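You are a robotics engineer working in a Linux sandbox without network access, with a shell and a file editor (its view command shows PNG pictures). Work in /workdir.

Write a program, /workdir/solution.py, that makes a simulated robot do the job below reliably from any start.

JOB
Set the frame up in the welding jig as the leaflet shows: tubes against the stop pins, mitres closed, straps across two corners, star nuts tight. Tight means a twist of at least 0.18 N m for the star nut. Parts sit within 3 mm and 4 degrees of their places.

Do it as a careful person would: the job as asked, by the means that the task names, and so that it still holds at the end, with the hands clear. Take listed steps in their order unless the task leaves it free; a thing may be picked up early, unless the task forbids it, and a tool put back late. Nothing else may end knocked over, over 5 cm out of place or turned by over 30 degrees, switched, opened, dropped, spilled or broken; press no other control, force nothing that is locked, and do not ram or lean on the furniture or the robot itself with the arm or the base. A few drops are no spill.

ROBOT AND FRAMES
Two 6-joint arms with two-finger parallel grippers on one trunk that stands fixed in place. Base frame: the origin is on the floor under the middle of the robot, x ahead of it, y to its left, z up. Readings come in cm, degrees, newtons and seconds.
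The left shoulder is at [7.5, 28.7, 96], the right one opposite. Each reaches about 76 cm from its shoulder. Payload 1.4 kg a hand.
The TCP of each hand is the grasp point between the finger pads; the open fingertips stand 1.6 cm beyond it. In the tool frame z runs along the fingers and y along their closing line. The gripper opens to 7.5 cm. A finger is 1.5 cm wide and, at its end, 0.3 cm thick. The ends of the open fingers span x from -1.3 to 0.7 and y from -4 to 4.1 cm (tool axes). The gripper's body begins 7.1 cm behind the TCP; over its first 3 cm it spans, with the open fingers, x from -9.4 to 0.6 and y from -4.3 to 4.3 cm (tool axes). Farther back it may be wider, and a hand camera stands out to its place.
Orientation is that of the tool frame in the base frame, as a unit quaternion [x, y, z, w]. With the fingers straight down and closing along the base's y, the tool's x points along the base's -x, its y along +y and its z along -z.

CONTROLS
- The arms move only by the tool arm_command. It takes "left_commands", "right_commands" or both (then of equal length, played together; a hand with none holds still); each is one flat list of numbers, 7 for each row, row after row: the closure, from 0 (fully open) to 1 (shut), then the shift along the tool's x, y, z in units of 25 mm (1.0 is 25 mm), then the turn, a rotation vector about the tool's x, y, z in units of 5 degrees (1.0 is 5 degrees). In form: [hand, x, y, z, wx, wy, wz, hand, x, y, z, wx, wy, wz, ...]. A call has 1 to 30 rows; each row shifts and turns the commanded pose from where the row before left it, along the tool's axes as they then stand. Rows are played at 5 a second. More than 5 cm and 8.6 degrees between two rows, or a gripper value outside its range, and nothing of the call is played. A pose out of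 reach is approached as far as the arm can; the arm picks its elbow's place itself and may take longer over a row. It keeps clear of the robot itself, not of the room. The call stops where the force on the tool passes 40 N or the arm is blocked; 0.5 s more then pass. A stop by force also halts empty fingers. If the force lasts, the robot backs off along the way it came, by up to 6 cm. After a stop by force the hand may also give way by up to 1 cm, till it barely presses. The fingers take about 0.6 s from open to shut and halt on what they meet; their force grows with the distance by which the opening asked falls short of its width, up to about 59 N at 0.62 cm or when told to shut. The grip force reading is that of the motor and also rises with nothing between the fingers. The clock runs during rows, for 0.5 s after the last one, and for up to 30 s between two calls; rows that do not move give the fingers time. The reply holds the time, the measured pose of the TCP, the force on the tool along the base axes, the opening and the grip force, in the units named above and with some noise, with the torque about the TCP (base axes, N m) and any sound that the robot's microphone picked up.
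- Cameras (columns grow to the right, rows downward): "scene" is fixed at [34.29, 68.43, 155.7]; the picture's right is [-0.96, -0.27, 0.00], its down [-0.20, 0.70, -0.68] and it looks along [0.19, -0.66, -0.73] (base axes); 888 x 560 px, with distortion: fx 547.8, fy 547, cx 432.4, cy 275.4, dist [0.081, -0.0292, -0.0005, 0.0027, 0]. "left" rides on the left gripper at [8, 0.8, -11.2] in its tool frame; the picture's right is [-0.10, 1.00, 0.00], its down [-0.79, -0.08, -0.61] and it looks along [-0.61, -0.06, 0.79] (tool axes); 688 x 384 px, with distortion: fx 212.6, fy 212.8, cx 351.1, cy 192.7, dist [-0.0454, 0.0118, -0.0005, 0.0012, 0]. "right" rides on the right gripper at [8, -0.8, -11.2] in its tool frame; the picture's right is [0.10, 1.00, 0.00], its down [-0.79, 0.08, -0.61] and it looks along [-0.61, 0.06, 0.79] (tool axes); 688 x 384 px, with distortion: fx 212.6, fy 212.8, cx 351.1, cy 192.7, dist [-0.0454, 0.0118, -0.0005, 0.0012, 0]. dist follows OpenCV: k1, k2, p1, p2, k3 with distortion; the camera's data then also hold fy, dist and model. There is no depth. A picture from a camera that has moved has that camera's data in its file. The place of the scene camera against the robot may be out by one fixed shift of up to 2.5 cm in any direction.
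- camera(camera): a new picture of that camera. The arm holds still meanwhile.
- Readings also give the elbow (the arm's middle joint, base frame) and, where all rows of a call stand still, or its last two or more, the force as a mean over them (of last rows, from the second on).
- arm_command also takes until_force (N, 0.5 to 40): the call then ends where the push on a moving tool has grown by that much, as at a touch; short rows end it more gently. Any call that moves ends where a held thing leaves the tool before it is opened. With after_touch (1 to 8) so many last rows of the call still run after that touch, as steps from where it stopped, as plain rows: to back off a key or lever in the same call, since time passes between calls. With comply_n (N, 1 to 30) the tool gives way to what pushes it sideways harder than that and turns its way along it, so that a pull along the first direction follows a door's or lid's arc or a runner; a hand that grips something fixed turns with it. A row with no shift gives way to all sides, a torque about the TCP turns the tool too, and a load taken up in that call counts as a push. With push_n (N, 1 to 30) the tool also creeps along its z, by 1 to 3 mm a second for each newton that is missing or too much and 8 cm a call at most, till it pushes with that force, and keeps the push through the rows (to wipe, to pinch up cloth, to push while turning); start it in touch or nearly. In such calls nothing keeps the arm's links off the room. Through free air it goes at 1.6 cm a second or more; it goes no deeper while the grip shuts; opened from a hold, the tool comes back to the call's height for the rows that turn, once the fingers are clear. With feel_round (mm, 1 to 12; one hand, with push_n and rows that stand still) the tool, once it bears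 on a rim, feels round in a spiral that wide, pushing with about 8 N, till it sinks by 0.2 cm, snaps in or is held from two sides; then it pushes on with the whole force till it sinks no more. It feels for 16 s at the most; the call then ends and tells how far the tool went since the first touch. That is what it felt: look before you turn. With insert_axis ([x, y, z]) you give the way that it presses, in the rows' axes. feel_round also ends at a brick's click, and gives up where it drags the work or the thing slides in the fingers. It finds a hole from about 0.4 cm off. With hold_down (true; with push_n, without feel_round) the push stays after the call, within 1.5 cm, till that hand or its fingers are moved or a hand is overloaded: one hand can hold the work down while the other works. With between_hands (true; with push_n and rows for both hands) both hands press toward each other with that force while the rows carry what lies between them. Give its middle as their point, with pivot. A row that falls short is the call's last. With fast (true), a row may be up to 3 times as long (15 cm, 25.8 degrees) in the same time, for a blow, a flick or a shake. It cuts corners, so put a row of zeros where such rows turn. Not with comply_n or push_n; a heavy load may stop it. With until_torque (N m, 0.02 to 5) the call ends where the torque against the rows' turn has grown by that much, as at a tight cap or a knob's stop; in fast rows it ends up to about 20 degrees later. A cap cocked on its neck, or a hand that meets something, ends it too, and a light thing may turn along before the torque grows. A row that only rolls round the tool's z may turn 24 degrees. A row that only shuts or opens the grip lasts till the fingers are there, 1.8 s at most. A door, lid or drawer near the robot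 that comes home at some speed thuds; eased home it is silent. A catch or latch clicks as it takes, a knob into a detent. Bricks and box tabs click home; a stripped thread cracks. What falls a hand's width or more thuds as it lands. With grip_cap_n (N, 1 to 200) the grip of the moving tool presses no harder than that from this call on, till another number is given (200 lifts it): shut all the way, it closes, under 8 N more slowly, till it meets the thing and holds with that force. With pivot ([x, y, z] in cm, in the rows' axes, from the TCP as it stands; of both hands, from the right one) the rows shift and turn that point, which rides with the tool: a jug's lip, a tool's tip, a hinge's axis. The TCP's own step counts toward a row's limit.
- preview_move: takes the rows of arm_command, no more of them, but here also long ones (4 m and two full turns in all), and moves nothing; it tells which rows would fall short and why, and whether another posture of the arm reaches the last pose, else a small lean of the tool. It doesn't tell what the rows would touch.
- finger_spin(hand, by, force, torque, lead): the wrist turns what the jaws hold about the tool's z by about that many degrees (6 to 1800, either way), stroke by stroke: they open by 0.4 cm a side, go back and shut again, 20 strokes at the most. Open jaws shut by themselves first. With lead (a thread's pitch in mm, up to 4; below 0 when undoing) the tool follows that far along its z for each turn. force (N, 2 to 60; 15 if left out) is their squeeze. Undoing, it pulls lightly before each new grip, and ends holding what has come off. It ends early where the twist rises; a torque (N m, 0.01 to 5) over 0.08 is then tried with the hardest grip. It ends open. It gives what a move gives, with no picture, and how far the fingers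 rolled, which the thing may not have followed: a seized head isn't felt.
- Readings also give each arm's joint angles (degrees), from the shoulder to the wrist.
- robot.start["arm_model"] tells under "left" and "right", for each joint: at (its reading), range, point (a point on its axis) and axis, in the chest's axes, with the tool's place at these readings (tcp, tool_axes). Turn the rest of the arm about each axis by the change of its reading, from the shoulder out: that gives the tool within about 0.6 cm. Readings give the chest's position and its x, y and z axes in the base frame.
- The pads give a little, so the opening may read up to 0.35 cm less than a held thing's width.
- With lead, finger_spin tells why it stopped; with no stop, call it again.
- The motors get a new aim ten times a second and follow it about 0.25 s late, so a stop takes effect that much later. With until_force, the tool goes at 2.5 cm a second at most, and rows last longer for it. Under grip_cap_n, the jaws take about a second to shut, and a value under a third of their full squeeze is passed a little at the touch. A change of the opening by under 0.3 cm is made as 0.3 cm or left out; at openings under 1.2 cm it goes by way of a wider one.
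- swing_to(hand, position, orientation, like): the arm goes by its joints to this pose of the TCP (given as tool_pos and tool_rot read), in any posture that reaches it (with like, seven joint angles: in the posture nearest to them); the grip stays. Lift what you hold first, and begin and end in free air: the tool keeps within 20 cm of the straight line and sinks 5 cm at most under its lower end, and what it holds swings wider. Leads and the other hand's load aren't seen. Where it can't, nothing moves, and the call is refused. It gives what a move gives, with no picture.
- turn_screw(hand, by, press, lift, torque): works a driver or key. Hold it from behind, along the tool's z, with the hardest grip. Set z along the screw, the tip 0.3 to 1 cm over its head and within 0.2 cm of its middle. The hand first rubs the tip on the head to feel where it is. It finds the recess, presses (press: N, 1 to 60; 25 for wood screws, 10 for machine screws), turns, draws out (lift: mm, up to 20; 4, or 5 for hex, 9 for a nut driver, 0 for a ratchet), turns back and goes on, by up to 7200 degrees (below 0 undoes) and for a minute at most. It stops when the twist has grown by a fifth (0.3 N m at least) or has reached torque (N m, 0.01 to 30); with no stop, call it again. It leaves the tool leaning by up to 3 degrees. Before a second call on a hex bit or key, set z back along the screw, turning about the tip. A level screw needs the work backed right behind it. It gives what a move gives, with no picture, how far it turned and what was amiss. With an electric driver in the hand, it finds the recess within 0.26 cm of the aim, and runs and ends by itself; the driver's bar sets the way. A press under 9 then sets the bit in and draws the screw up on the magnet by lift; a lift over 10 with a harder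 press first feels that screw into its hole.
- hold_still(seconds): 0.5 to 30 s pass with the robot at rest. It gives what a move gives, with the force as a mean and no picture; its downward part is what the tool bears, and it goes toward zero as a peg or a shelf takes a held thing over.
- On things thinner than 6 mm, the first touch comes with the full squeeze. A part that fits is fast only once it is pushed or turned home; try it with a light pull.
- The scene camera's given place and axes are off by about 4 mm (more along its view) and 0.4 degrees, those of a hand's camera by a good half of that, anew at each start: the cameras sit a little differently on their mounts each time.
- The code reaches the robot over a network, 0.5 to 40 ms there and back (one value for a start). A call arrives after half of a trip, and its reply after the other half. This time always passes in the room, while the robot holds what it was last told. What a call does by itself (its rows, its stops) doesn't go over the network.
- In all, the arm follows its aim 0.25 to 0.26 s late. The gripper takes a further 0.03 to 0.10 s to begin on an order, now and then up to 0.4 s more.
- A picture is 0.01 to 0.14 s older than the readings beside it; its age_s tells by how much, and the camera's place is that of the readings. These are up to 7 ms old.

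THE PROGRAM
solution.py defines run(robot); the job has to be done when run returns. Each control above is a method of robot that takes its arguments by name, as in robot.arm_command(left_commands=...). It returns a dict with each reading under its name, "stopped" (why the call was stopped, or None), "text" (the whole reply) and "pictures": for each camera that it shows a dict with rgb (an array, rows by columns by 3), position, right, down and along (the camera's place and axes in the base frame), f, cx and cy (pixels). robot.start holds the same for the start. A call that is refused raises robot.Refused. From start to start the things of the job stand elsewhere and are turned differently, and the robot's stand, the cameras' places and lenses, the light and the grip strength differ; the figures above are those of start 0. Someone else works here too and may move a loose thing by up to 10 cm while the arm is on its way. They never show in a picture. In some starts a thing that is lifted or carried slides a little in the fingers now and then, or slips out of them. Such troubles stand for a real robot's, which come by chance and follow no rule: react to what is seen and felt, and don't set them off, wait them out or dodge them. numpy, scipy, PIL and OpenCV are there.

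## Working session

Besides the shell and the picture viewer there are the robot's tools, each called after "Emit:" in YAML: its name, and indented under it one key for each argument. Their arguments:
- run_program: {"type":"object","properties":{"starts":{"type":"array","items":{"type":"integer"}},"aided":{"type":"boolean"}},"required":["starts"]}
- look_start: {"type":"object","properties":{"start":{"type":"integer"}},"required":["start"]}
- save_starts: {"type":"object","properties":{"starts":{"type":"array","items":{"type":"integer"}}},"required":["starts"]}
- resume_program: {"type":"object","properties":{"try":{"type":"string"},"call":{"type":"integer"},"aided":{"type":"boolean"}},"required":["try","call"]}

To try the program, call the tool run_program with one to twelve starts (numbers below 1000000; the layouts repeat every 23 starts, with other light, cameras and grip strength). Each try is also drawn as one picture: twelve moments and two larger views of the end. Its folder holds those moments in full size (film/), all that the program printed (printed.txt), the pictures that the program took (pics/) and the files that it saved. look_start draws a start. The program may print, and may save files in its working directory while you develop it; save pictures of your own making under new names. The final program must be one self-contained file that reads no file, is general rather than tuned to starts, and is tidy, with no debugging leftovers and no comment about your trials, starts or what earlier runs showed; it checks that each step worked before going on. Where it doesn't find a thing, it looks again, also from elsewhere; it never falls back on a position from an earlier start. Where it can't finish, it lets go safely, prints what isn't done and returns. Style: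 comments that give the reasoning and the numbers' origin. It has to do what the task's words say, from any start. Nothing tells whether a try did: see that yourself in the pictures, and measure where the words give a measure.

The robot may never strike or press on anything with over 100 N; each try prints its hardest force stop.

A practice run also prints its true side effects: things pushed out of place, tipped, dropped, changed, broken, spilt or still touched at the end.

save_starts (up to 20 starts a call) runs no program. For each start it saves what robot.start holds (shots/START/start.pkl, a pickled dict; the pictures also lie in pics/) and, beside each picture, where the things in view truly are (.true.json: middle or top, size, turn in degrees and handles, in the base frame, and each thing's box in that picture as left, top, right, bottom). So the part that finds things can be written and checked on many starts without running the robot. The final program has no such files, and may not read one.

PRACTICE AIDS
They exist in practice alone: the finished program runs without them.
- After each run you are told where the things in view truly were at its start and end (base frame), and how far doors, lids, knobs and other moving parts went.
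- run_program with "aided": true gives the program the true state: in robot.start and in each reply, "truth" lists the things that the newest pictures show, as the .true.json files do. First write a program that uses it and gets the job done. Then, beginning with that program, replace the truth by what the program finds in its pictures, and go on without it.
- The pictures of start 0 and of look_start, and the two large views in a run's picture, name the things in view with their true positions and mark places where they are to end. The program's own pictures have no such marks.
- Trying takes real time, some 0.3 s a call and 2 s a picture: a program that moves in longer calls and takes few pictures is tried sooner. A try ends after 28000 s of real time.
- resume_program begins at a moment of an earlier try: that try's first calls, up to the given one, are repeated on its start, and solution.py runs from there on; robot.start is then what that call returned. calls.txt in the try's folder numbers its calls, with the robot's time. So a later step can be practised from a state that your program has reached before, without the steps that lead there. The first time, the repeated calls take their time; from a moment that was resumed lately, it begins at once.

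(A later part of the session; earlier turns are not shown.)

```bash
cd /workdir; cat src/00_head.py src/10_parts.py src/15_hand.py
```

```text
"""Sets a mitred frame up in the welding jig: pins, tubes, straps, star nuts.

Lengths are in cm and angles in degrees.  All places are given in the jig's frame: its
origin is on the table under the plate's middle, x points away from the yellow edge,
y to the left and z up.  The plate's grid of holes is the yardstick: every picture of a
hand camera that shows it corrects that arm's model.
"""
from collections import namedtuple

import cv2
import numpy as np
from scipy import ndimage
from scipy.linalg import block_diag
from scipy.spatial import ConvexHull
from scipy.spatial.transform import Rotation

DEG = np.pi / 180
UP = np.array([0.0, 0.0, 1.0])


class Trouble(Exception):
    """A step did not go as planned; the caller looks again and tries anew."""


class Stopped(Trouble):
    """The robot ended a move early."""


# ---------------------------------------------------------------- poses

def turn(axis, angle):
    """Rotation matrices about the x, y or z axis (0, 1, 2), for any array of angles."""
    c, s = np.cos(np.multiply(angle, DEG)), np.sin(np.multiply(angle, DEG))
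    i, j = (axis + 1) % 3, (axis + 2) % 3
    R = np.zeros(np.shape(angle) + (3, 3))
    R[..., axis, axis], R[..., i, i], R[..., j, j], R[..., i, j], R[..., j, i] = 1, c, c, -s, s
    return R


def pose(R=np.eye(3), p=(0, 0, 0)):
    T = np.zeros(np.broadcast_shapes(np.shape(R)[:-2], np.shape(p)[:-1]) + (4, 4))
    T[..., :3, :3], T[..., :3, 3], T[..., 3, 3] = R, p, 1
    return T


def inverse(T):
    return np.linalg.inv(T)


def apply(T, points):
    """Points carried by a pose; for an array of poses, all the points by each."""
    shift = T[:3, 3] if T.ndim == 2 else T[..., None, :3, 3]
    return np.asarray(points) @ np.swapaxes(T[..., :3, :3], -1, -2) + shift


def shifted(T, shift):
    T = T.copy()
    T[..., :3, 3] += shift
    return T


def nudged(T, step):
    """T shifted by step[:3] and turned about its own origin by the rotation vector step[3:]."""
    R = cv2.Rodrigues(np.asarray(step[3:], float) * DEG)[0]
    return pose(R @ T[:3, :3], T[:3, 3] + step[:3])


def gap(A, B):
    """The step that nudges A onto B."""
    spin = Rotation.from_matrix(B[:3, :3] @ A[:3, :3].T).as_rotvec(degrees=True)
    return np.r_[B[:3, 3] - A[:3, 3], spin]


def norm(v):
    return np.linalg.norm(v, axis=-1)


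def unit(v):
    return v / np.maximum(norm(v), 1e-9)[..., None]


def heading(v):
    return np.degrees(np.arctan2(v[1], v[0]))


def wrap(angle, period=360):
    return (angle + period / 2) % period - period / 2


def flat(x, y, z, yaw=0.0):
    return pose(turn(2, yaw), (x, y, z))


def circle(count):
    """Unit vectors evenly round the z axis."""
    return turn(2, np.arange(count) * 360 / count)[:, :, 0]


def pointing(yaw, lean=0.0, toward=0.0):
    """Fingers down, turned by yaw, then their tips swung out by lean toward a heading."""
    return turn(2, toward) @ turn(1, -lean) @ turn(2, yaw - toward) @ turn(1, 180)


def eased(count):
    """Shares of a way, the last being 1, in steps that are half as long at both ends."""
    share = np.arange(1, count + 1) / count
    return 0.5 * share + 0.5 * share ** 2 * (3 - 2 * share)


def slopes(function, count, step=1e-3):
    """A function's value at zero and its Jacobian there."""
    value = function(np.zeros(count))
    return value, np.stack([(function(e) - value) / step for e in np.eye(count) * step], -1)


# ---------------------------------------------------------------- the jig and its parts

def at_height(outline, z):
    return np.c_[outline, np.full(len(outline), z)]


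def planes_round(corners):
    """The faces of the corners' convex hull, as rows of outward normal and offset."""
    return np.unique(ConvexHull(corners).equations.round(4), axis=0)


def rounded(length, width, radius):
    arcs = circle(16)[:, :2].reshape(4, 4, 2)
    arcs = np.concatenate([arcs, np.roll(arcs, -1, 0)[:, :1]], 1)
    middles = np.array([(1, 1), (-1, 1), (-1, -1), (1, -1)]) * (length / 2 - radius, width / 2 - radius)
    return (middles[:, None] + radius * arcs).reshape(-1, 2)


def mitred(length):
    """A tube from above, its long side toward +y."""
    return [(length / 2, 1), (-length / 2, 1), (2 - length / 2, -1), (length / 2 - 2, -1)]


class Prism:
    """An outline in x and y (anticlockwise), drawn out from the height low to high."""

    def __init__(self, corners, low, high):
        corners = np.array(corners, float)[:, :2]
        # Long sides are cut into pieces of 0.5 cm at most: one look at the picture for each.
        self.outline = np.vstack([np.linspace(a, b, int(norm(b - a) / 0.5) + 1, endpoint=False)
                                  for a, b in zip(corners, np.roll(corners, -1, 0))])
        self.low, self.high = low, high
        self.corners = np.vstack([at_height(corners, low), at_height(corners, high)])
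        self.points = np.vstack([at_height(self.outline, low), at_height(self.outline, high)])
        self.planes = planes_round(self.corners)
        after = np.roll(self.outline, -1, 0)
        along = at_height(unit(after - self.outline), 0)
        self.rim = np.stack([at_height((self.outline + after) / 2, high), np.cross(along, UP), along])

    def edges(self, eye):
        """All pieces of edge that face the eye, like rim as (points, outward, along)."""
        middle, normal, along = self.rim
        front, found = ((eye - middle) * normal).sum(1) > 0, []
        for z, way in ((self.high, 1), (self.low, -1)):
            if (eye[2] - z) * way > 0:
                found.append(np.stack([at_height(middle[:, :2], z), normal, along]))
            else:
                found.append(np.stack([at_height(middle[:, :2], z), way * UP + 0 * normal, along])[:, front])
        for z in np.arange(self.low + 0.25, self.high - 0.2, 0.25):
            found.append(np.stack([at_height(self.outline, z), normal + np.roll(normal, 1, 0),
                                   UP + 0 * normal])[:, front != np.roll(front, 1)])
        return np.concatenate(found, 1)

    def blocks(self, eye, points):
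        """Which of the points the prism hides from the eye; its outer 0.5 mm do not count."""
        a = self.planes[:, :3] @ eye + self.planes[:, 3] + 0.05
        b = points @ self.planes[:, :3].T + self.planes[:, 3] + 0.05
        share = a / np.where(a == b, 1e-9, a - b)
        return np.where(a > b, share, 0).max(1, initial=0) < np.where(a > b, 1, share).min(1, initial=1)


class Kind:
    """A sort of thing: its prisms (the first has its colour), circles on its top, and its weight in N."""

    def __init__(self, name, count, tint, prisms, circles=(), period=360, weight=0.0):
        self.name, self.count, self.tint, self.prisms, self.period = name, count, tint, prisms, period
        self.weight = weight
        self.top, self.bottom = prisms[0].high, min(prism.low for prism in prisms)
        self.points, self.bore = np.vstack([prism.points for prism in prisms]), max(circles, default=0)
        self.circles = np.concatenate([np.zeros((3, 0, 3))] + [
            np.stack([circle(12) * radius + self.top * UP, circle(12), np.cross(UP, circle(12))])
            for radius in circles], 1)


class Part:
    def __init__(self, kind, T):
        self.kind, self.T = kind, T

    @property
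    def place(self):
        return self.T[:3, 3]

    def distance(self, points):
        """How far the points lie outside the part's first prism; below 0 inside it."""
        planes = self.kind.prisms[0].planes
        return (apply(inverse(self.T), points) @ planes[:, :3].T + planes[:, 3]).max(-1)

    def hides(self, eye, points):
        back = inverse(self.T)
        return np.any([prism.blocks(apply(back, eye), apply(back, points)) for prism in self.kind.prisms], 0)


# All sizes were measured in the hand cameras' pictures, against the holes' pitch of 5 cm.
TABLE_HEIGHT = 74.0
BENCH = np.array([(26.5, -52.0), (78.0, 76.0)])     # base frame; at the right another bench adjoins
PLATE_TOP, PLATE_HALF, HOLE_RADIUS = 2.6, (10.0, 15.0), 0.8
STUDS = np.array([(-2.5, 7.5), (2.5, -7.5)])
# The holes' rims are eased, so their dark begins 0.4 mm under the plate's top.
HOLES = np.array([(x, y, PLATE_TOP - 0.04) for x in np.arange(-7.5, 8, 5) for y in np.arange(-12.5, 13, 5)
                  if norm(STUDS - (x, y)).min() > 1])
STUD_TOP = PLATE_TOP + 4.7
NUT_WIDTH = 3.75
STAR = circle(36) * (1.67 + 0.22 * np.cos(np.arange(36) * 60 * DEG))[:, None]

# A pin's head is 2.4 cm high; its chamfers make it look a little lower.
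PIN = Kind("stop pin", 4, "red", [Prism(circle(24) * 1.24, -1.13, 1.17), Prism(circle(16) * 0.76, -3.2, -1.13)],
           period=15, weight=1.4)
LONG = Kind("long tube", 2, "grey", [Prism(mitred(22.35), -1, 1)], weight=2.7)
SHORT = Kind("short tube", 2, "grey", [Prism(mitred(12.35), -1, 1)], weight=1.4)
TUBES = (LONG, SHORT)
STRAP = Kind("strap", 2, "yellow", [Prism(rounded(9.75, 2.15, 0.87), -0.5, 0.5)], [0.48], 180, weight=1.5)
NUT = Kind("star nut", 2, "grey", [Prism(STAR, -0.05, 1.05), Prism(circle(12) * 0.9, -1.05, -0.05)], [0.38, 0.66], 60)
HOLDER = Kind("pin holder", 1, "green", [Prism(rounded(20.8, 5.6, 0.6), -1.2, 1.2)], period=180)
PLATE = Kind("plate", 1, "grey", [Prism(rounded(2 * PLATE_HALF[0], 2 * PLATE_HALF[1], 0.3), 0, PLATE_TOP)])
STUD = Kind("stud", 2, "grey", [Prism(circle(8) * 0.42, PLATE_TOP + 1.3, STUD_TOP),
                                Prism(circle(6) * 0.8, PLATE_TOP, PLATE_TOP + 1.3)])
STUD.points = np.vstack([at_height(circle(8)[:, :2] * 0.42, z) for z in np.arange(STUD_TOP, PLATE_TOP, -0.8)]
                        + [STUD.prisms[1].points])
JIG = [Part(PLATE, pose())] + [Part(STUD, flat(*stud, 0)) for stud in STUDS]


# ---------------------------------------------------------------- the hand's shape

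FULL_OPENING, FINGERTIP = 7.5, 1.6
# A finger as the hand's camera shows it, from tip to root, in the tool's frame: the height
# z, where its back edge lies in x, and its thickness.  Its front edge stays at x = 0.6.
FINGER = np.array([(1.6, -0.44, 0.30), (0, -1.83, 0.52), (-2, -3.08, 1.09), (-4, -6.0, 1.97),
                   (-5.3, -9.3, 2.45), (-6.6, -9.3, 2.75)])
FINGER_FRONT = 0.6


def box(*spans):
    return np.array(np.meshgrid(*spans)).reshape(3, -1).T


def hand_solids(opening):
    """The corners of the convex pieces that the fingers and the gripper's body consist of."""
    sections = [box((back, FINGER_FRONT), (opening / 2, opening / 2 + thick), z) for z, back, thick in FINGER]
    pieces = [np.vstack(sections[:3]), np.vstack(sections[2:])]
    return pieces + [piece * (1, -1, 1) for piece in pieces] + [box((-9.4, 0.7), (-4.6, 4.6), (-6.6, -20))]


def finger_points(opening):
    """Points over both fingers, the tips first, so close that no stud passes between them."""
    points = []
    for z in np.r_[FINGERTIP:-3:-0.4, -3.5:-7:-0.8]:
        back, thick = (np.interp(-z, -FINGER[:, 0], FINGER[:, k]) for k in (1, 2))
        across = np.linspace(back, FINGER_FRONT, int((FINGER_FRONT - back) / 1.1) + 2)
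        points.append(box(across, np.outer((1, -1), (opening / 2, opening / 2 + thick)).ravel(), z))
    return np.vstack(points)


# The gripper's body, and the camera, which sits at (8, -11.2) and looks 37.6 degrees toward
# the fingers.  Their lowest edges were felt out on the bench with the hand leaning both ways.
BODY_POINTS = np.vstack([box(np.linspace(-10.2, 1.2, 11), np.linspace(-5, 5, 9), -6.3),
                         box((-10.2, 1.2), np.linspace(-5, 5, 9), (-8, -10)),
                         box(np.linspace(-1.8, 1.8, 4), np.linspace(-2.6, 2.6, 5), (-2.2, -0.9, 0.4, 1.6))
                         @ turn(1, 37.6) + (8, 0, -11.2)])


def hand_points(opening):
    return np.vstack([finger_points(opening), BODY_POINTS])


def finger_outline(opening):
    """The fingers' edges that the camera sees against the room: (points, outward, along)."""
    z, back, thick = FINGER[::-1].T
    front_z, back_z = np.linspace(1.1, -5, 22), np.linspace(1.3, -2, 14)
    front = np.c_[np.full(22, FINGER_FRONT), opening / 2 + np.interp(front_z, z, thick), front_z]
    rear = np.c_[np.interp(back_z, z, back), np.full(14, opening / 2), back_z]
    edges = np.array([np.r_[front, rear], np.repeat([(0, 1, 0), (0, -1, 0)], (22, 14), 0),
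                      unit(np.r_[np.gradient(front, axis=0), np.gradient(rear, axis=0)])])
    return np.concatenate([edges, edges * (1, -1, 1)], 1)
```

```bash
cd /workdir; cat src/20_view.py src/25_find.py
```

```text
# ---------------------------------------------------------------- pictures

class View:
    """A picture with its lens and its camera's pose T (axes: right, down, along)."""

    def __init__(self, picture):
        self.K = np.array([[picture["f"], 0, picture["cx"]], [0, picture["fy"], picture["cy"]], [0, 0, 1]])
        self.dist = np.array(picture["dist"], float)
        axes = np.array([picture["right"], picture["down"], picture["along"]]).T
        self.T = pose(Rotation.from_matrix(axes).as_matrix(), picture["position"])
        self.rgb = cv2.GaussianBlur(picture["rgb"].astype(np.float32), (0, 0), 0.7)
        self.grey = self.rgb.mean(-1)
        self.free = np.ones(self.grey.shape, np.float32)     # 0 where the hand itself shows

    def project(self, points, T=None):
        T = self.T if T is None else T
        c = (points - T[:3, 3]) @ T[:3, :3]
        depth = np.maximum(c[..., 2], 1e-3)
        # The lens formula folds back far outside the picture, so such points are held off.
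        x, y = np.clip(c[..., 0] / depth, -2.5, 2.5), np.clip(c[..., 1] / depth, -2.5, 2.5)
        k1, k2, p1, p2, k3 = self.dist
        r = x * x + y * y
        gain = 1 + r * (k1 + r * (k2 + r * k3))
        u = x * gain + 2 * p1 * x * y + p2 * (r + 2 * x * x)
        v = y * gain + 2 * p2 * x * y + p1 * (r + 2 * y * y)
        return np.stack([self.K[0, 0] * u + self.K[0, 2], self.K[1, 1] * v + self.K[1, 2]], -1)

    def rays(self, pixels):
        n = cv2.undistortPointsIter(np.array(pixels, float).reshape(-1, 1, 2), self.K, self.dist,
                                    None, None, (cv2.TERM_CRITERIA_COUNT, 20, 0)).reshape(-1, 2)
        return unit(np.c_[n, np.ones(len(n))] @ self.T[:3, :3].T)

    def ground(self, pixels, z):
        """Where the pixels' rays meet the level z."""
        d = self.rays(pixels)
        return self.T[:3, 3] + d * ((z - self.T[2, 3]) / np.minimum(d[:, 2], -1e-3))[:, None]

    @staticmethod
    def sample(image, pixels):
        """The image between its pixels; 0 outside."""
        if not pixels.size:
            return np.zeros(pixels.shape[:-1] + image.shape[2:])
        uv = pixels.astype(np.float32).reshape(-1, pixels.shape[-2], 2)
        out = cv2.remap(image, uv[..., 0], uv[..., 1], cv2.INTER_LINEAR)
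        return out.reshape(pixels.shape[:-1] + image.shape[2:])

    def paint(self, image, solids, T, margin):
        """Blanks an image where convex solids show, and so many pixels round them."""
        for corners in solids:
            outline = cv2.convexHull(np.rint(self.project(corners, T)).astype(np.int32))
            cv2.fillConvexPoly(image, outline, 0)
            cv2.polylines(image, [outline], True, 0, 2 * margin)

    def sees(self, points):
        return self.sample(self.free, self.project(points)) > 0.99

    def doubt_at(self, point):
        """The covariance with which the error of the camera's pose displaces a point."""
        lever = np.c_[np.eye(3), np.cross(np.eye(3), point - self.T[:3, 3]).T * DEG]
        return lever @ self.doubt @ lever.T + 0.02 ** 2 * np.eye(3)


def grid(middle, reach, z, step):
    """A field of points at the level z, for looking at a picture as if from above."""
    x, y = np.meshgrid(*(m + np.arange(-r, r + 1e-6, step) for m, r in zip(middle, np.broadcast_to(reach, 2))),
                       indexing="ij")
    return np.stack([x, y, np.full_like(x, z)], -1)


def find_edges(view, image, points, outward, along, reach, T=None, darker=False):
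    """Seeks, across each piece of outline, the steepest rise of the image toward the outside.

    In a colour image a change either way counts, but only a fall where darker is true.
    Returns the pixels found, the outline's normals in the picture and the rise per pixel.
    """
    uv = view.project(points, T)
    tangent = unit(view.project(points + 0.01 * along, T) - uv)
    normal = tangent[:, ::-1] * (1, -1)
    normal *= np.sign(((view.project(points + 0.01 * outward, T) - uv) * normal).sum(1))[:, None]
    steps = np.arange(-reach - 1.5, reach + 1.51, 0.5)
    line = uv[:, None] + steps[:, None] * normal[:, None]
    profile = sum(view.sample(image, line + side * tangent[:, None]) for side in (-0.7, 0, 0.7)) / 3
    rise = 2 * ndimage.gaussian_filter1d(profile, 1.2, axis=1, order=1, mode="nearest")
    if rise.ndim == 3:
        rise = norm(rise) * ((rise.sum(-1) < 0) | ~np.reshape(darker, (-1, 1)))
    clear = ndimage.minimum_filter1d(view.sample(view.free, line), 7, axis=1, mode="nearest") > 0.99
    peak = (rise[:, 1:-1] > rise[:, :-2]) & (rise[:, 1:-1] >= rise[:, 2:]) & clear[:, 1:-1]
    merit = peak * rise[:, 1:-1] * np.exp(-0.5 * (steps[1:-1] / reach) ** 2)
    i, k = np.arange(len(uv)), merit.argmax(1) + 1
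    a, b, c = rise[i, k - 1], rise[i, k], rise[i, k + 1]
    offset = steps[k] + 0.25 * np.clip((a - c) / np.minimum(a - 2 * b + c, -1e-9), -2, 2)
    return uv + offset[:, None] * normal, normal, np.where(merit.max(1) > 0, b, 0)


def robust_step(misses, jacobian, weights, prior, drift, scale):
    """Least squares that discounts misses beyond scale pixels.

    prior is the information on the unknowns beforehand, drift how far they have left their
    prior mean.  Returns the step, the information that the misses add and their weights.
    """
    step = np.zeros(jacobian.shape[1])
    for _ in range(6):
        w = weights / (1 + ((misses + jacobian @ step) / scale) ** 2) ** 1.5
        info = (jacobian * w[:, None]).T @ jacobian
        step = -np.linalg.solve(info + prior, jacobian.T @ (w * misses) + prior @ drift)
    return step, info, w


# ---------------------------------------------------------------- seeing the plate

def dark_spots(view, middle, reach, z):
    """Places at the level z that are darker than a ring round them, as the holes are."""
    points = grid(middle, reach, z, 0.2)
    uv = view.project(points)
    shade = cv2.GaussianBlur(np.log(view.sample(view.grey, uv) + 6), (0, 0), 1.7)
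    ring = np.stack([np.roll(shade, tuple(d), (0, 1)) for d in np.rint(circle(8)[:, :2] * 7).astype(int)])
    depth = (np.sort(ring, 0)[1] - shade) * (ndimage.minimum_filter(view.sample(view.free, uv), 9) > 0.99)
    peaks = (depth == ndimage.maximum_filter(depth, 11)) & (depth > 0.2)
    return points[peaks], uv[peaks]


def lay_grid(spots, yaws, scales, reach):
    """The best ways to lay the plate's holes on the spots: (score, yaw, scale, middle)."""
    low = spots[:, :2].min(0) - 40
    field = np.ones(np.ceil((spots[:, :2].max(0) + 40 - low) / 0.2).astype(int), np.uint8)
    field[tuple(np.rint((spots[:, :2] - low) / 0.2).astype(int).T)] = 0
    field = np.exp(-(cv2.distanceTransform(field, cv2.DIST_L2, 5) * 0.2 / 0.9) ** 2)
    ways = []
    for yaw in yaws:
        for scale in scales:
            holes = (HOLES @ turn(2, yaw).T)[:, :2] * scale
            middles = (spots[:, None, :2] - holes).reshape(-1, 2)
            middles = middles[norm(middles) < reach]
            if len(middles):
                cells = np.rint((middles[:, None] + holes - low) / 0.2).astype(int)
                score = field[cells[..., 0], cells[..., 1]].sum(1)
                ways.append((score.max(), yaw, scale, middles[score.argmax()]))
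    return sorted(ways, key=lambda way: -way[0])


def fit_spots(view, T, pixels, holes, prior):
    """Moves the camera pose T so that the holes fall on the pixels where they were seen."""
    start = T
    for scale in (12, 4, 2):
        misses, J = slopes(lambda s: (view.project(holes, nudged(T, s)) - pixels).ravel(), 6)
        T = nudged(T, robust_step(misses, J, np.ones(len(misses)), prior, gap(start, T), scale)[0])
    return T


def fit_rims(view, T, holes, expected, prior):
    """Fits the camera pose T to the holes' rims: (pose, information, holes that agree)."""
    outward = np.tile(circle(16), (len(holes), 1))
    centres = np.repeat(holes, 16, 0)
    # Blur makes dark holes look smaller, so their radius is a seventh unknown.
    prior7, widen = np.diag(np.full(7, 1 / 0.04 ** 2)), 0.0
    prior7[:6, :6] = prior
    for reach in (3, 2, 1.5):
        rims = centres + (HOLE_RADIUS + widen) * outward
        found, normal, rise = find_edges(view, view.grey, rims, outward, np.cross(UP, outward), reach, T)
        misses, J = slopes(lambda s: ((view.project(rims + s[6] * outward, nudged(T, s[:6])) - found)
                                      * normal).sum(1), 7)
        step, info, w = robust_step(misses, J, np.clip(rise / 3 - 0.5, 0, 1), prior7,
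                                    np.r_[gap(expected, T), widen], reach / 2.5)
        T, widen = nudged(T, step[:6]), widen + step[6]
    info = info[:6, :6] - np.outer(info[:6, 6], info[6, :6]) / (info[6, 6] + prior7[6, 6])
    return T, info, w.reshape(-1, 16).mean(1) > 0.4


def yellow_edge(view, T):
    """How much yellower the plate's near edge is than its far edge, with the camera at T."""
    def yellowness(x):
        points = np.c_[np.full(15, x), np.linspace(-12, 12, 15), np.full(15, PLATE_TOP)]
        rgb = view.sample(view.rgb, view.project(points, T)) + 6
        return np.percentile(np.log(rgb[:, 1] / rgb[:, 2]), 70)
    return yellowness(0.3 - PLATE_HALF[0]) - yellowness(PLATE_HALF[0] - 0.6)


def search_plate(view):
    """The camera's pose over the plate, wherever on the bench that stands, or None.

    The view's own pose is the one that the robot reads, in the base frame.
    """
    z = TABLE_HEIGHT + PLATE_TOP
    spots, pixels = dark_spots(view, np.mean(BENCH, 0), np.ptp(BENCH, axis=0) / 2 + 5, z)
    if len(spots) < 12:
        return None
    # Readings that are 6 degrees out stretch the view from above by up to a tenth.
    loose = np.diag(1 / np.array([4.0, 4, 4, 6, 6, 6]) ** 2)
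    best, most = None, 14           # a grid laid one step beside the true one explains fewer
    for _, yaw, scale, middle in lay_grid(spots, np.arange(-90, 90, 3), (0.9, 0.95, 1, 1.05, 1.1), 200)[:6]:
        for half_turn in (0, 180):
            plate = flat(*middle, z - PLATE_TOP, yaw + half_turn)
            apart = norm(apply(plate, HOLES * (scale, scale, 1))[:, None] - spots)
            near = apart.min(1) < 1.3
            T = fit_spots(view, inverse(plate) @ view.T, pixels[apart.argmin(1)[near]], HOLES[near], loose)
            T, _, agree = fit_rims(view, T, HOLES, T, loose)
            if agree.sum() > most and yellow_edge(view, T) > 0.3:
                best, most = T, agree.sum()
    return best


def sight_plate(view, holes, spread):
    """Corrects view.T, whose covariance is spread, by the holes; returns the information won."""
    holes = holes[view.sees(holes)]
    # Holes that are seen flatter than 14 degrees are slits of two pixels or so.
    holes = holes[unit(view.T[:3, 3] - holes)[:, 2] > 0.25]
    if len(holes) < 3:
        return None
    prior, T = inverse(spread), view.T
    spots, pixels = dark_spots(view, (0, 0), 17, PLATE_TOP)
    ways = lay_grid(spots, (-3, -1.5, 0, 1.5, 3), (1,), 2.3) if len(spots) else []   # under half a pitch
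    if ways and ways[0][0] > 2.5:
        apart = norm(apply(flat(*ways[0][3], 0, ways[0][1]), holes)[:, None] - spots)
        near = apart.min(1) < 1.0
        if near.sum() >= 3:
            T = fit_spots(view, T, pixels[apart.argmin(1)[near]], holes[near], prior / 4)
    T, _, agree = fit_rims(view, T, holes, view.T, prior)
    if agree.sum() < 3:
        return None
    view.T, info, agree = fit_rims(view, T, holes[agree], view.T, prior)
    view.holes = int(agree.sum())
    return info




# ---------------------------------------------------------------- seeing the parts

def ramp(value, low, high):
    return np.clip((value - low) / (high - low), 0, 1)


def hues(rgb):
    """Log ratios red/green and green/blue, which light and shade hardly change."""
    return -np.diff(np.log(rgb + 8))


def wood_hue(view):
    """The hues of the bench round the plate: the reference that takes out a camera's colour cast."""
    points = grid((2, 0), (14, 30), 0, 1.0)
    points = points[(abs(points[..., :2]) > np.add(PLATE_HALF, 2)).any(-1) & view.sees(points)]
    return np.median(hues(view.sample(view.rgb, view.project(points))), 0)


def tint_maps(view, wood):
    """How red, yellow, green and grey each pixel is, from 0 to 1.

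    The ramps lie about half way between the wood's hues and those of the parts in glare.
    """
    warm, sunny = np.moveaxis(hues(cv2.GaussianBlur(view.rgb, (0, 0), 0.6)) - wood, -1, 0)
    red, green = ramp(warm, 0.22, 0.45), ramp(-warm, 0.28, 0.42)
    neither = (1 - red) * (1 - green)
    return {"red": red, "green": green, "grey": ramp(-sunny, 0.07, 0.17) * neither, "light": np.log(view.grey + 8),
            "yellow": ramp(sunny - 0.6 * warm, 0.12, 0.24) * ramp(sunny, 0, 0.1) * neither}


def detail(eye, points):
    """Pixels to the cm on a level surface, in its foreshortened direction (the lens has f = 212)."""
    way = eye - points
    return 212 * np.maximum(way[..., 2], 0) / (way ** 2).sum(-1)


def in_sight(view, points, others):
    """Which points show in the picture, hidden neither by the hand nor by other things."""
    seen, eye = view.sees(points), view.T[:3, 3]
    for other in others:
        if seen.any() and norm(other.place - points.mean(0)) < 24:
            seen &= ~other.hides(eye, points)
    return seen


def seam_widths(view, faces, outward):
    """The widths of the seams that end at these points, from the light that they swallow.

    A seam is about 70 % dark.  It counts as wide where there is no tube on both sides of it.
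    """
    across = np.arange(-0.7, 0.51, 0.05)
    shade = view.sample(view.grey, view.project(faces[:, None] + across[:, None] * outward[:, None])) + 1
    swallowed = (1 - shade / np.linspace(shade[:, 0], shade[:, -1], len(across), axis=1)).sum(1) * 0.05
    return np.where(abs(np.log(shade[:, 0] / shade[:, -1])) < 0.25, np.maximum(swallowed / 0.7, 0), 1)


def outline_misses(view, part, others, reach):
    """Compares a part's edges with a picture: their misses in pixels, slopes and weights.

    Of flat things only the top face counts, as their sides mirror the bench.  An edge counts
    where the part's own colour lies just inside it.
    """
    kind, camera = part.kind, inverse(part.T) @ view.T
    pieces = [prism.edges(camera[:3, 3]) for prism in kind.prisms] if kind is PIN else [kind.prisms[0].rim, kind.circles]
    points, outward, along = np.concatenate(pieces, 1)
    world, away = apply(part.T, points), outward @ part.T[:3, :3].T
    # At a mitre, a tube ends where the dark gap begins, not where the next tube does.
    tubes = [other for other in others if other.kind in TUBES and kind in TUBES]
    apart, beyond = (np.min([np.full(len(world), 9)] + [tube.distance(world + out * away - 0.5 * UP) for tube in tubes], 0)
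                     for out in (0, 0.7))
    seen = in_sight(view, world, others + [part] * (kind is PIN)) & ((beyond < 0) | (apart > 0.4))
    if not seen.any():
        return np.zeros(0), np.zeros((0, 6)), np.zeros(0)
    coloured, mitre = (np.arange(len(points)) < pieces[0].shape[1])[seen], beyond[seen] < 0
    faces, world, away = (world + apart[:, None] * away)[seen], world[seen], away[seen]
    found, normal, rise = find_edges(view, view.rgb, points[seen], outward[seen], along[seen], reach, camera, mitre)
    if mitre.any():                 # a closed mitre shows no edge at all
        seam = seam_widths(view, faces, away)
        closed = mitre & (seam < 0.15)
        found[closed], rise[closed] = view.project(faces - seam[:, None] * away)[closed], 5
    own = view.sample(view.tints[kind.tint], found - 2 * normal)
    weight = ramp(rise, 1.5, 5) * np.where(coloured, own, 1 - own if kind is PIN else 1)
    misses = ((view.project(world + 0.01 * np.eye(4, 3, -1)[:, None]) - found) * normal).sum(-1)
    slope = (misses[1:] - misses[0]).T / 0.01
    return misses[0], np.c_[slope, np.cross(world - part.place, slope) * DEG], weight


def freedom(shift, spin, axes=np.eye(3), pivot=np.zeros(3)):
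    """The information of a prior with these spreads along and about three axes through a pivot."""
    A = np.kron(np.eye(2), axes.T)
    A[:3, 3:] = axes.T @ np.cross(np.eye(3), pivot).T * DEG
    return A.T @ np.diag(1 / np.r_[shift, spin] ** 2.0) @ A


# A thing that is there has a fit of 0.4 to 0.95, and where it has gone the fit is under 0.2.
FOUND, STILL_THERE = 0.38, 0.27
RESTING = freedom((1.5, 1.5, 0.01), (0.05, 0.05, 15))
TUMBLED = freedom((1.5, 1.5, 1), (12, 12, 15))
ON_STUD = freedom((0.03, 0.03, 0.4), (0.3, 0.3, 15))


def fit_part(views, part, others, prior=RESTING, reaches=(6, 4, 2.5, 2)):
    """The part, moved onto its edges in the pictures; each may show it displaced by its own doubt.

    Its fit is the share of the edges in sight that are found, its seen how many are in sight,
    and its apparent pose the one in the last picture.
    """
    T, offsets = part.T, np.zeros((len(views), 3))
    if part.kind is PIN:            # a turn about its own axis does not show
        prior = prior + freedom((1e3, 1e3, 1e3), (1e3, 1e3, 0.01), T[:3, :3])
    prior = block_diag(prior, *(inverse(view.doubt_at(part.place)) for view in views))
    for reach in reaches:
        misses, J, weights = zip(*(outline_misses(view, Part(part.kind, shifted(T, offset)), others, reach)
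                                   for view, offset in zip(views, offsets)))
        step, _, agree = robust_step(np.concatenate(misses), np.c_[np.vstack(J), block_diag(*(j[:, :3] for j in J))],
                                     np.concatenate(weights), prior, np.r_[gap(part.T, T), offsets.ravel()], reach / 2)
        T, offsets = nudged(T, step[:6]), offsets + step[6:].reshape(-1, 3)
    fitted = Part(part.kind, T)
    fitted.seen, fitted.apparent = len(agree), shifted(T, offsets[-1])
    fitted.share = agree.sum() / max(len(agree), 0.4 * len(part.kind.prisms[0].outline))
    # A tube that lies shifted along itself still has its long edges in place, but not its ends.
    sideways = np.vstack(J)[:, :3] @ T[:3, :2]
    found, shown = ((sideways.T * weights) @ sideways + 20 * np.eye(2) for weights in (agree, 1))
    fitted.worst = np.linalg.eigvals(np.linalg.solve(shown, found)).real.min()
    fitted.fit = min(fitted.share, fitted.worst + 0.15)
    return fitted


def from_above(views, tint, points, others):
    """How much of a tint the pictures show at the points, the finer views counting more."""
    total, weights = 0, 1.0
    for view in views:
        uv, shown, free = view.project(points), view.tints[tint].copy(), view.free.copy()
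        for other in others:
            solid, camera = [other.kind.prisms[0].corners], inverse(other.T) @ view.T
            if other.kind is PLATE and points[0, 0, 2] < PLATE_TOP:     # it hides what is lower
                view.paint(free, solid, camera, 1)
            elif other.kind is not PLATE and other.kind.tint == tint:   # what is known must not be found again
                view.paint(shown, solid, camera, 1)
        # A pixel's width and the doubt of the camera's pose both blur the place.
        blur = 1 / np.clip(detail(view.T[:3, 3], points), 0.01, 8) ** 2 + np.trace(view.doubt_at(points.mean((0, 1)))) / 3
        weight = view.sample(free, uv) / blur
        total, weights = total + weight * view.sample(shown, uv), weights + weight
    return (total / weights).astype(np.float32)


def stencil(outline, step, bore=0.0):
    """A filter that gives the mean inside an outline less the mean in a band round it and in its bore."""
    half = int(norm(outline).max() / step) + 5
    inside = np.zeros((2 * half + 1,) * 2, np.uint8)
    cv2.fillPoly(inside, [np.rint((outline[:, ::-1] / step + half) * 16).astype(np.int32)], 1, shift=4)
    band = cv2.dilate(inside, np.ones((5, 5), np.uint8)) - inside
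    radii = norm(grid((0, 0), half, 0, 1)) * step
    inside = cv2.erode(inside, np.ones((3, 3), np.uint8)) * (radii >= 1.2 * bore)
    band = band + 5 * (radii < 0.8 * bore)
    return (inside / inside.sum() - band / band.sum()).astype(np.float32)


def peaks(score, least, count):
    """The cells of a map's highest local maxima."""
    cells = np.argwhere((score == ndimage.maximum_filter(score, 7)) & (score > least))
    return [tuple(cell) for cell in cells[np.argsort(-score[tuple(cells.T)])[:count]]]


def over_plate(points, margin=0.0):
    return (abs(points[..., :2]) < np.add(PLATE_HALF, margin)).all(-1)


def flat_spots(views, kind, others, middle, reach, support):
    """Level poses on a support of some height at which a flat thing's top face fits its colour."""
    points = grid(middle, reach, support + kind.top - kind.bottom, 0.25)
    shown, yaws = from_above(views, kind.tint, points, others), np.arange(0, kind.period, 3)
    if kind.tint == "grey":
        near = over_plate(points, 2.5)
        if points[0, 0, 2] > PLATE_TOP and near.any():      # the plate is grey too, but darker than a tube
            light = from_above(views, "light", points, [])
            shown[near] *= ramp(abs(light - np.median(light[near])), 0.1, 0.35)[near]
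        shown -= cv2.morphologyEx(shown, cv2.MORPH_OPEN, np.ones((25, 25)))     # floor and leaflet are over 6 cm broad
    outline = at_height(kind.prisms[0].outline, 0)
    scores = np.array([cv2.filter2D(shown, -1, stencil((outline @ turn(2, yaw).T)[:, :2], 0.25, kind.bore),
                                    borderType=cv2.BORDER_REPLICATE) for yaw in yaws])
    return [flat(*points[cell][:2], support - kind.bottom, yaws[scores[:, cell[0], cell[1]].argmax()] + flip)
            for cell in peaks(scores.max(0), 0.3, 4) for flip in ((0, 180) if kind.period == 360 else (0,))]


def flat_guesses(views, kind, others, middle, reach, dropped):
    """Poses of a flat thing with their priors: on the bench, and once dropped also on or against other things."""
    guesses = [(T, RESTING) for T in flat_spots(views, kind, others, middle, reach, 0)]
    for support in (1.3, PLATE_TOP, PLATE_TOP + 2) * dropped:
        for T in flat_spots(views, kind, others, middle, reach, support):
            guesses += [(T, RESTING)] * bool(support >= PLATE_TOP and over_plate(T[:3, 3]))
            guesses += [(T @ pose(turn(1, pitch)), TUMBLED) for pitch in (-12, 0, 12)]
    return guesses


def pin_guesses(views, others, middle, reach):
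    """Poses of a pin under the reddest places, with their priors."""
    def slanted(slant, step):
        return list(turn(2, np.arange(0, 360, step)) @ turn(1, slant))

    upright, fallen = [np.eye(3)], slanted(90, 30) + [turn(1, 180)]
    disc, guesses, reddest = stencil(circle(16)[:, :2] * 1.2, 0.25).clip(-0.004), [], []
    # What the pin rests on, and its head's height there.
    for ground, z, turns in ((None, 1.24, fallen), (None, 3.2, upright), (HOLDER, 3.7, upright + fallen),
                             (PLATE, PLATE_TOP + 1.2, upright + fallen), (PLATE, PLATE_TOP + 3.2, upright)):
        points = grid(middle, reach, z, 0.25)
        score = cv2.filter2D(from_above(views, "red", points, others), -1, disc)
        reddest += [(score[cell], points[cell]) for cell in peaks(score, 0.35, 1)]
        for other in others:
            if other.kind in (HOLDER, PLATE):
                inside = other.distance(points * (1, 1, 0) + UP) < -0.5
                score *= inside if other.kind is ground else ~inside
        if ground in (None, *(other.kind for other in others)):
            guesses += [(pose(R, points[cell]), RESTING) for cell in peaks(score, 0.35, 2) for R in turns]
    for _, place in sorted(reddest, key=lambda entry: -entry[0])[:2]:
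        guesses += [(pose(R, place), TUMBLED) for slant in (25, 55, 85) for R in slanted(slant, 60)]
    return guesses


def finest(views, place):
    """The four views that show a place in most detail."""
    return sorted((view for view in views if view.sees(place[None])[0]), key=lambda view: -detail(view.T[:3, 3], place))[:4]


def plausible(part, prior, others):
    """Whether a thing can be at this pose."""
    if any(other.kind is not STUD and other.distance(part.place) < 0 for other in others):
        return False
    if prior is TUMBLED:            # it is clearly aslant and not in the bench
        return part.T[2, 2] < np.cos(3 * DEG) and apply(part.T, part.kind.points)[:, 2].min() > -0.4
    sunk = part.kind is PIN and part.T[2, 2] > 0.9 and over_plate(part.place) and part.place[2] < PLATE_TOP + 2
    return not sunk or norm(HOLES[:, :2] - part.place[:2]).min() < 0.3


def seek(views, kind, others, guesses):
    """The best fitting thing of a kind that any of the guesses leads to; or None."""
    def merit(entry):               # more freedom always fits a little better
        return entry[0].fit - 0.12 * (entry[1] is TUMBLED)

    found = [(Part(kind, T), prior, finest(views, T[:3, 3])) for T, prior in guesses]
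    for reaches, keep in (((6, 3), 5), ((3, 2, 2), 1)):
        found = [(fit_part(best, part, others, prior, (10, 7) * (prior is TUMBLED and keep > 1) + reaches), prior, best)
                 for part, prior, best in found if best]
        found = sorted((entry for entry in found if plausible(*entry[:2], others)), key=merit, reverse=True)[:keep]
    least = FOUND if kind in (PIN, NUT) else 0.5         # long straight edges are everywhere, but easy to see
    return found[0][0] if found and found[0][0].fit > least else None
```

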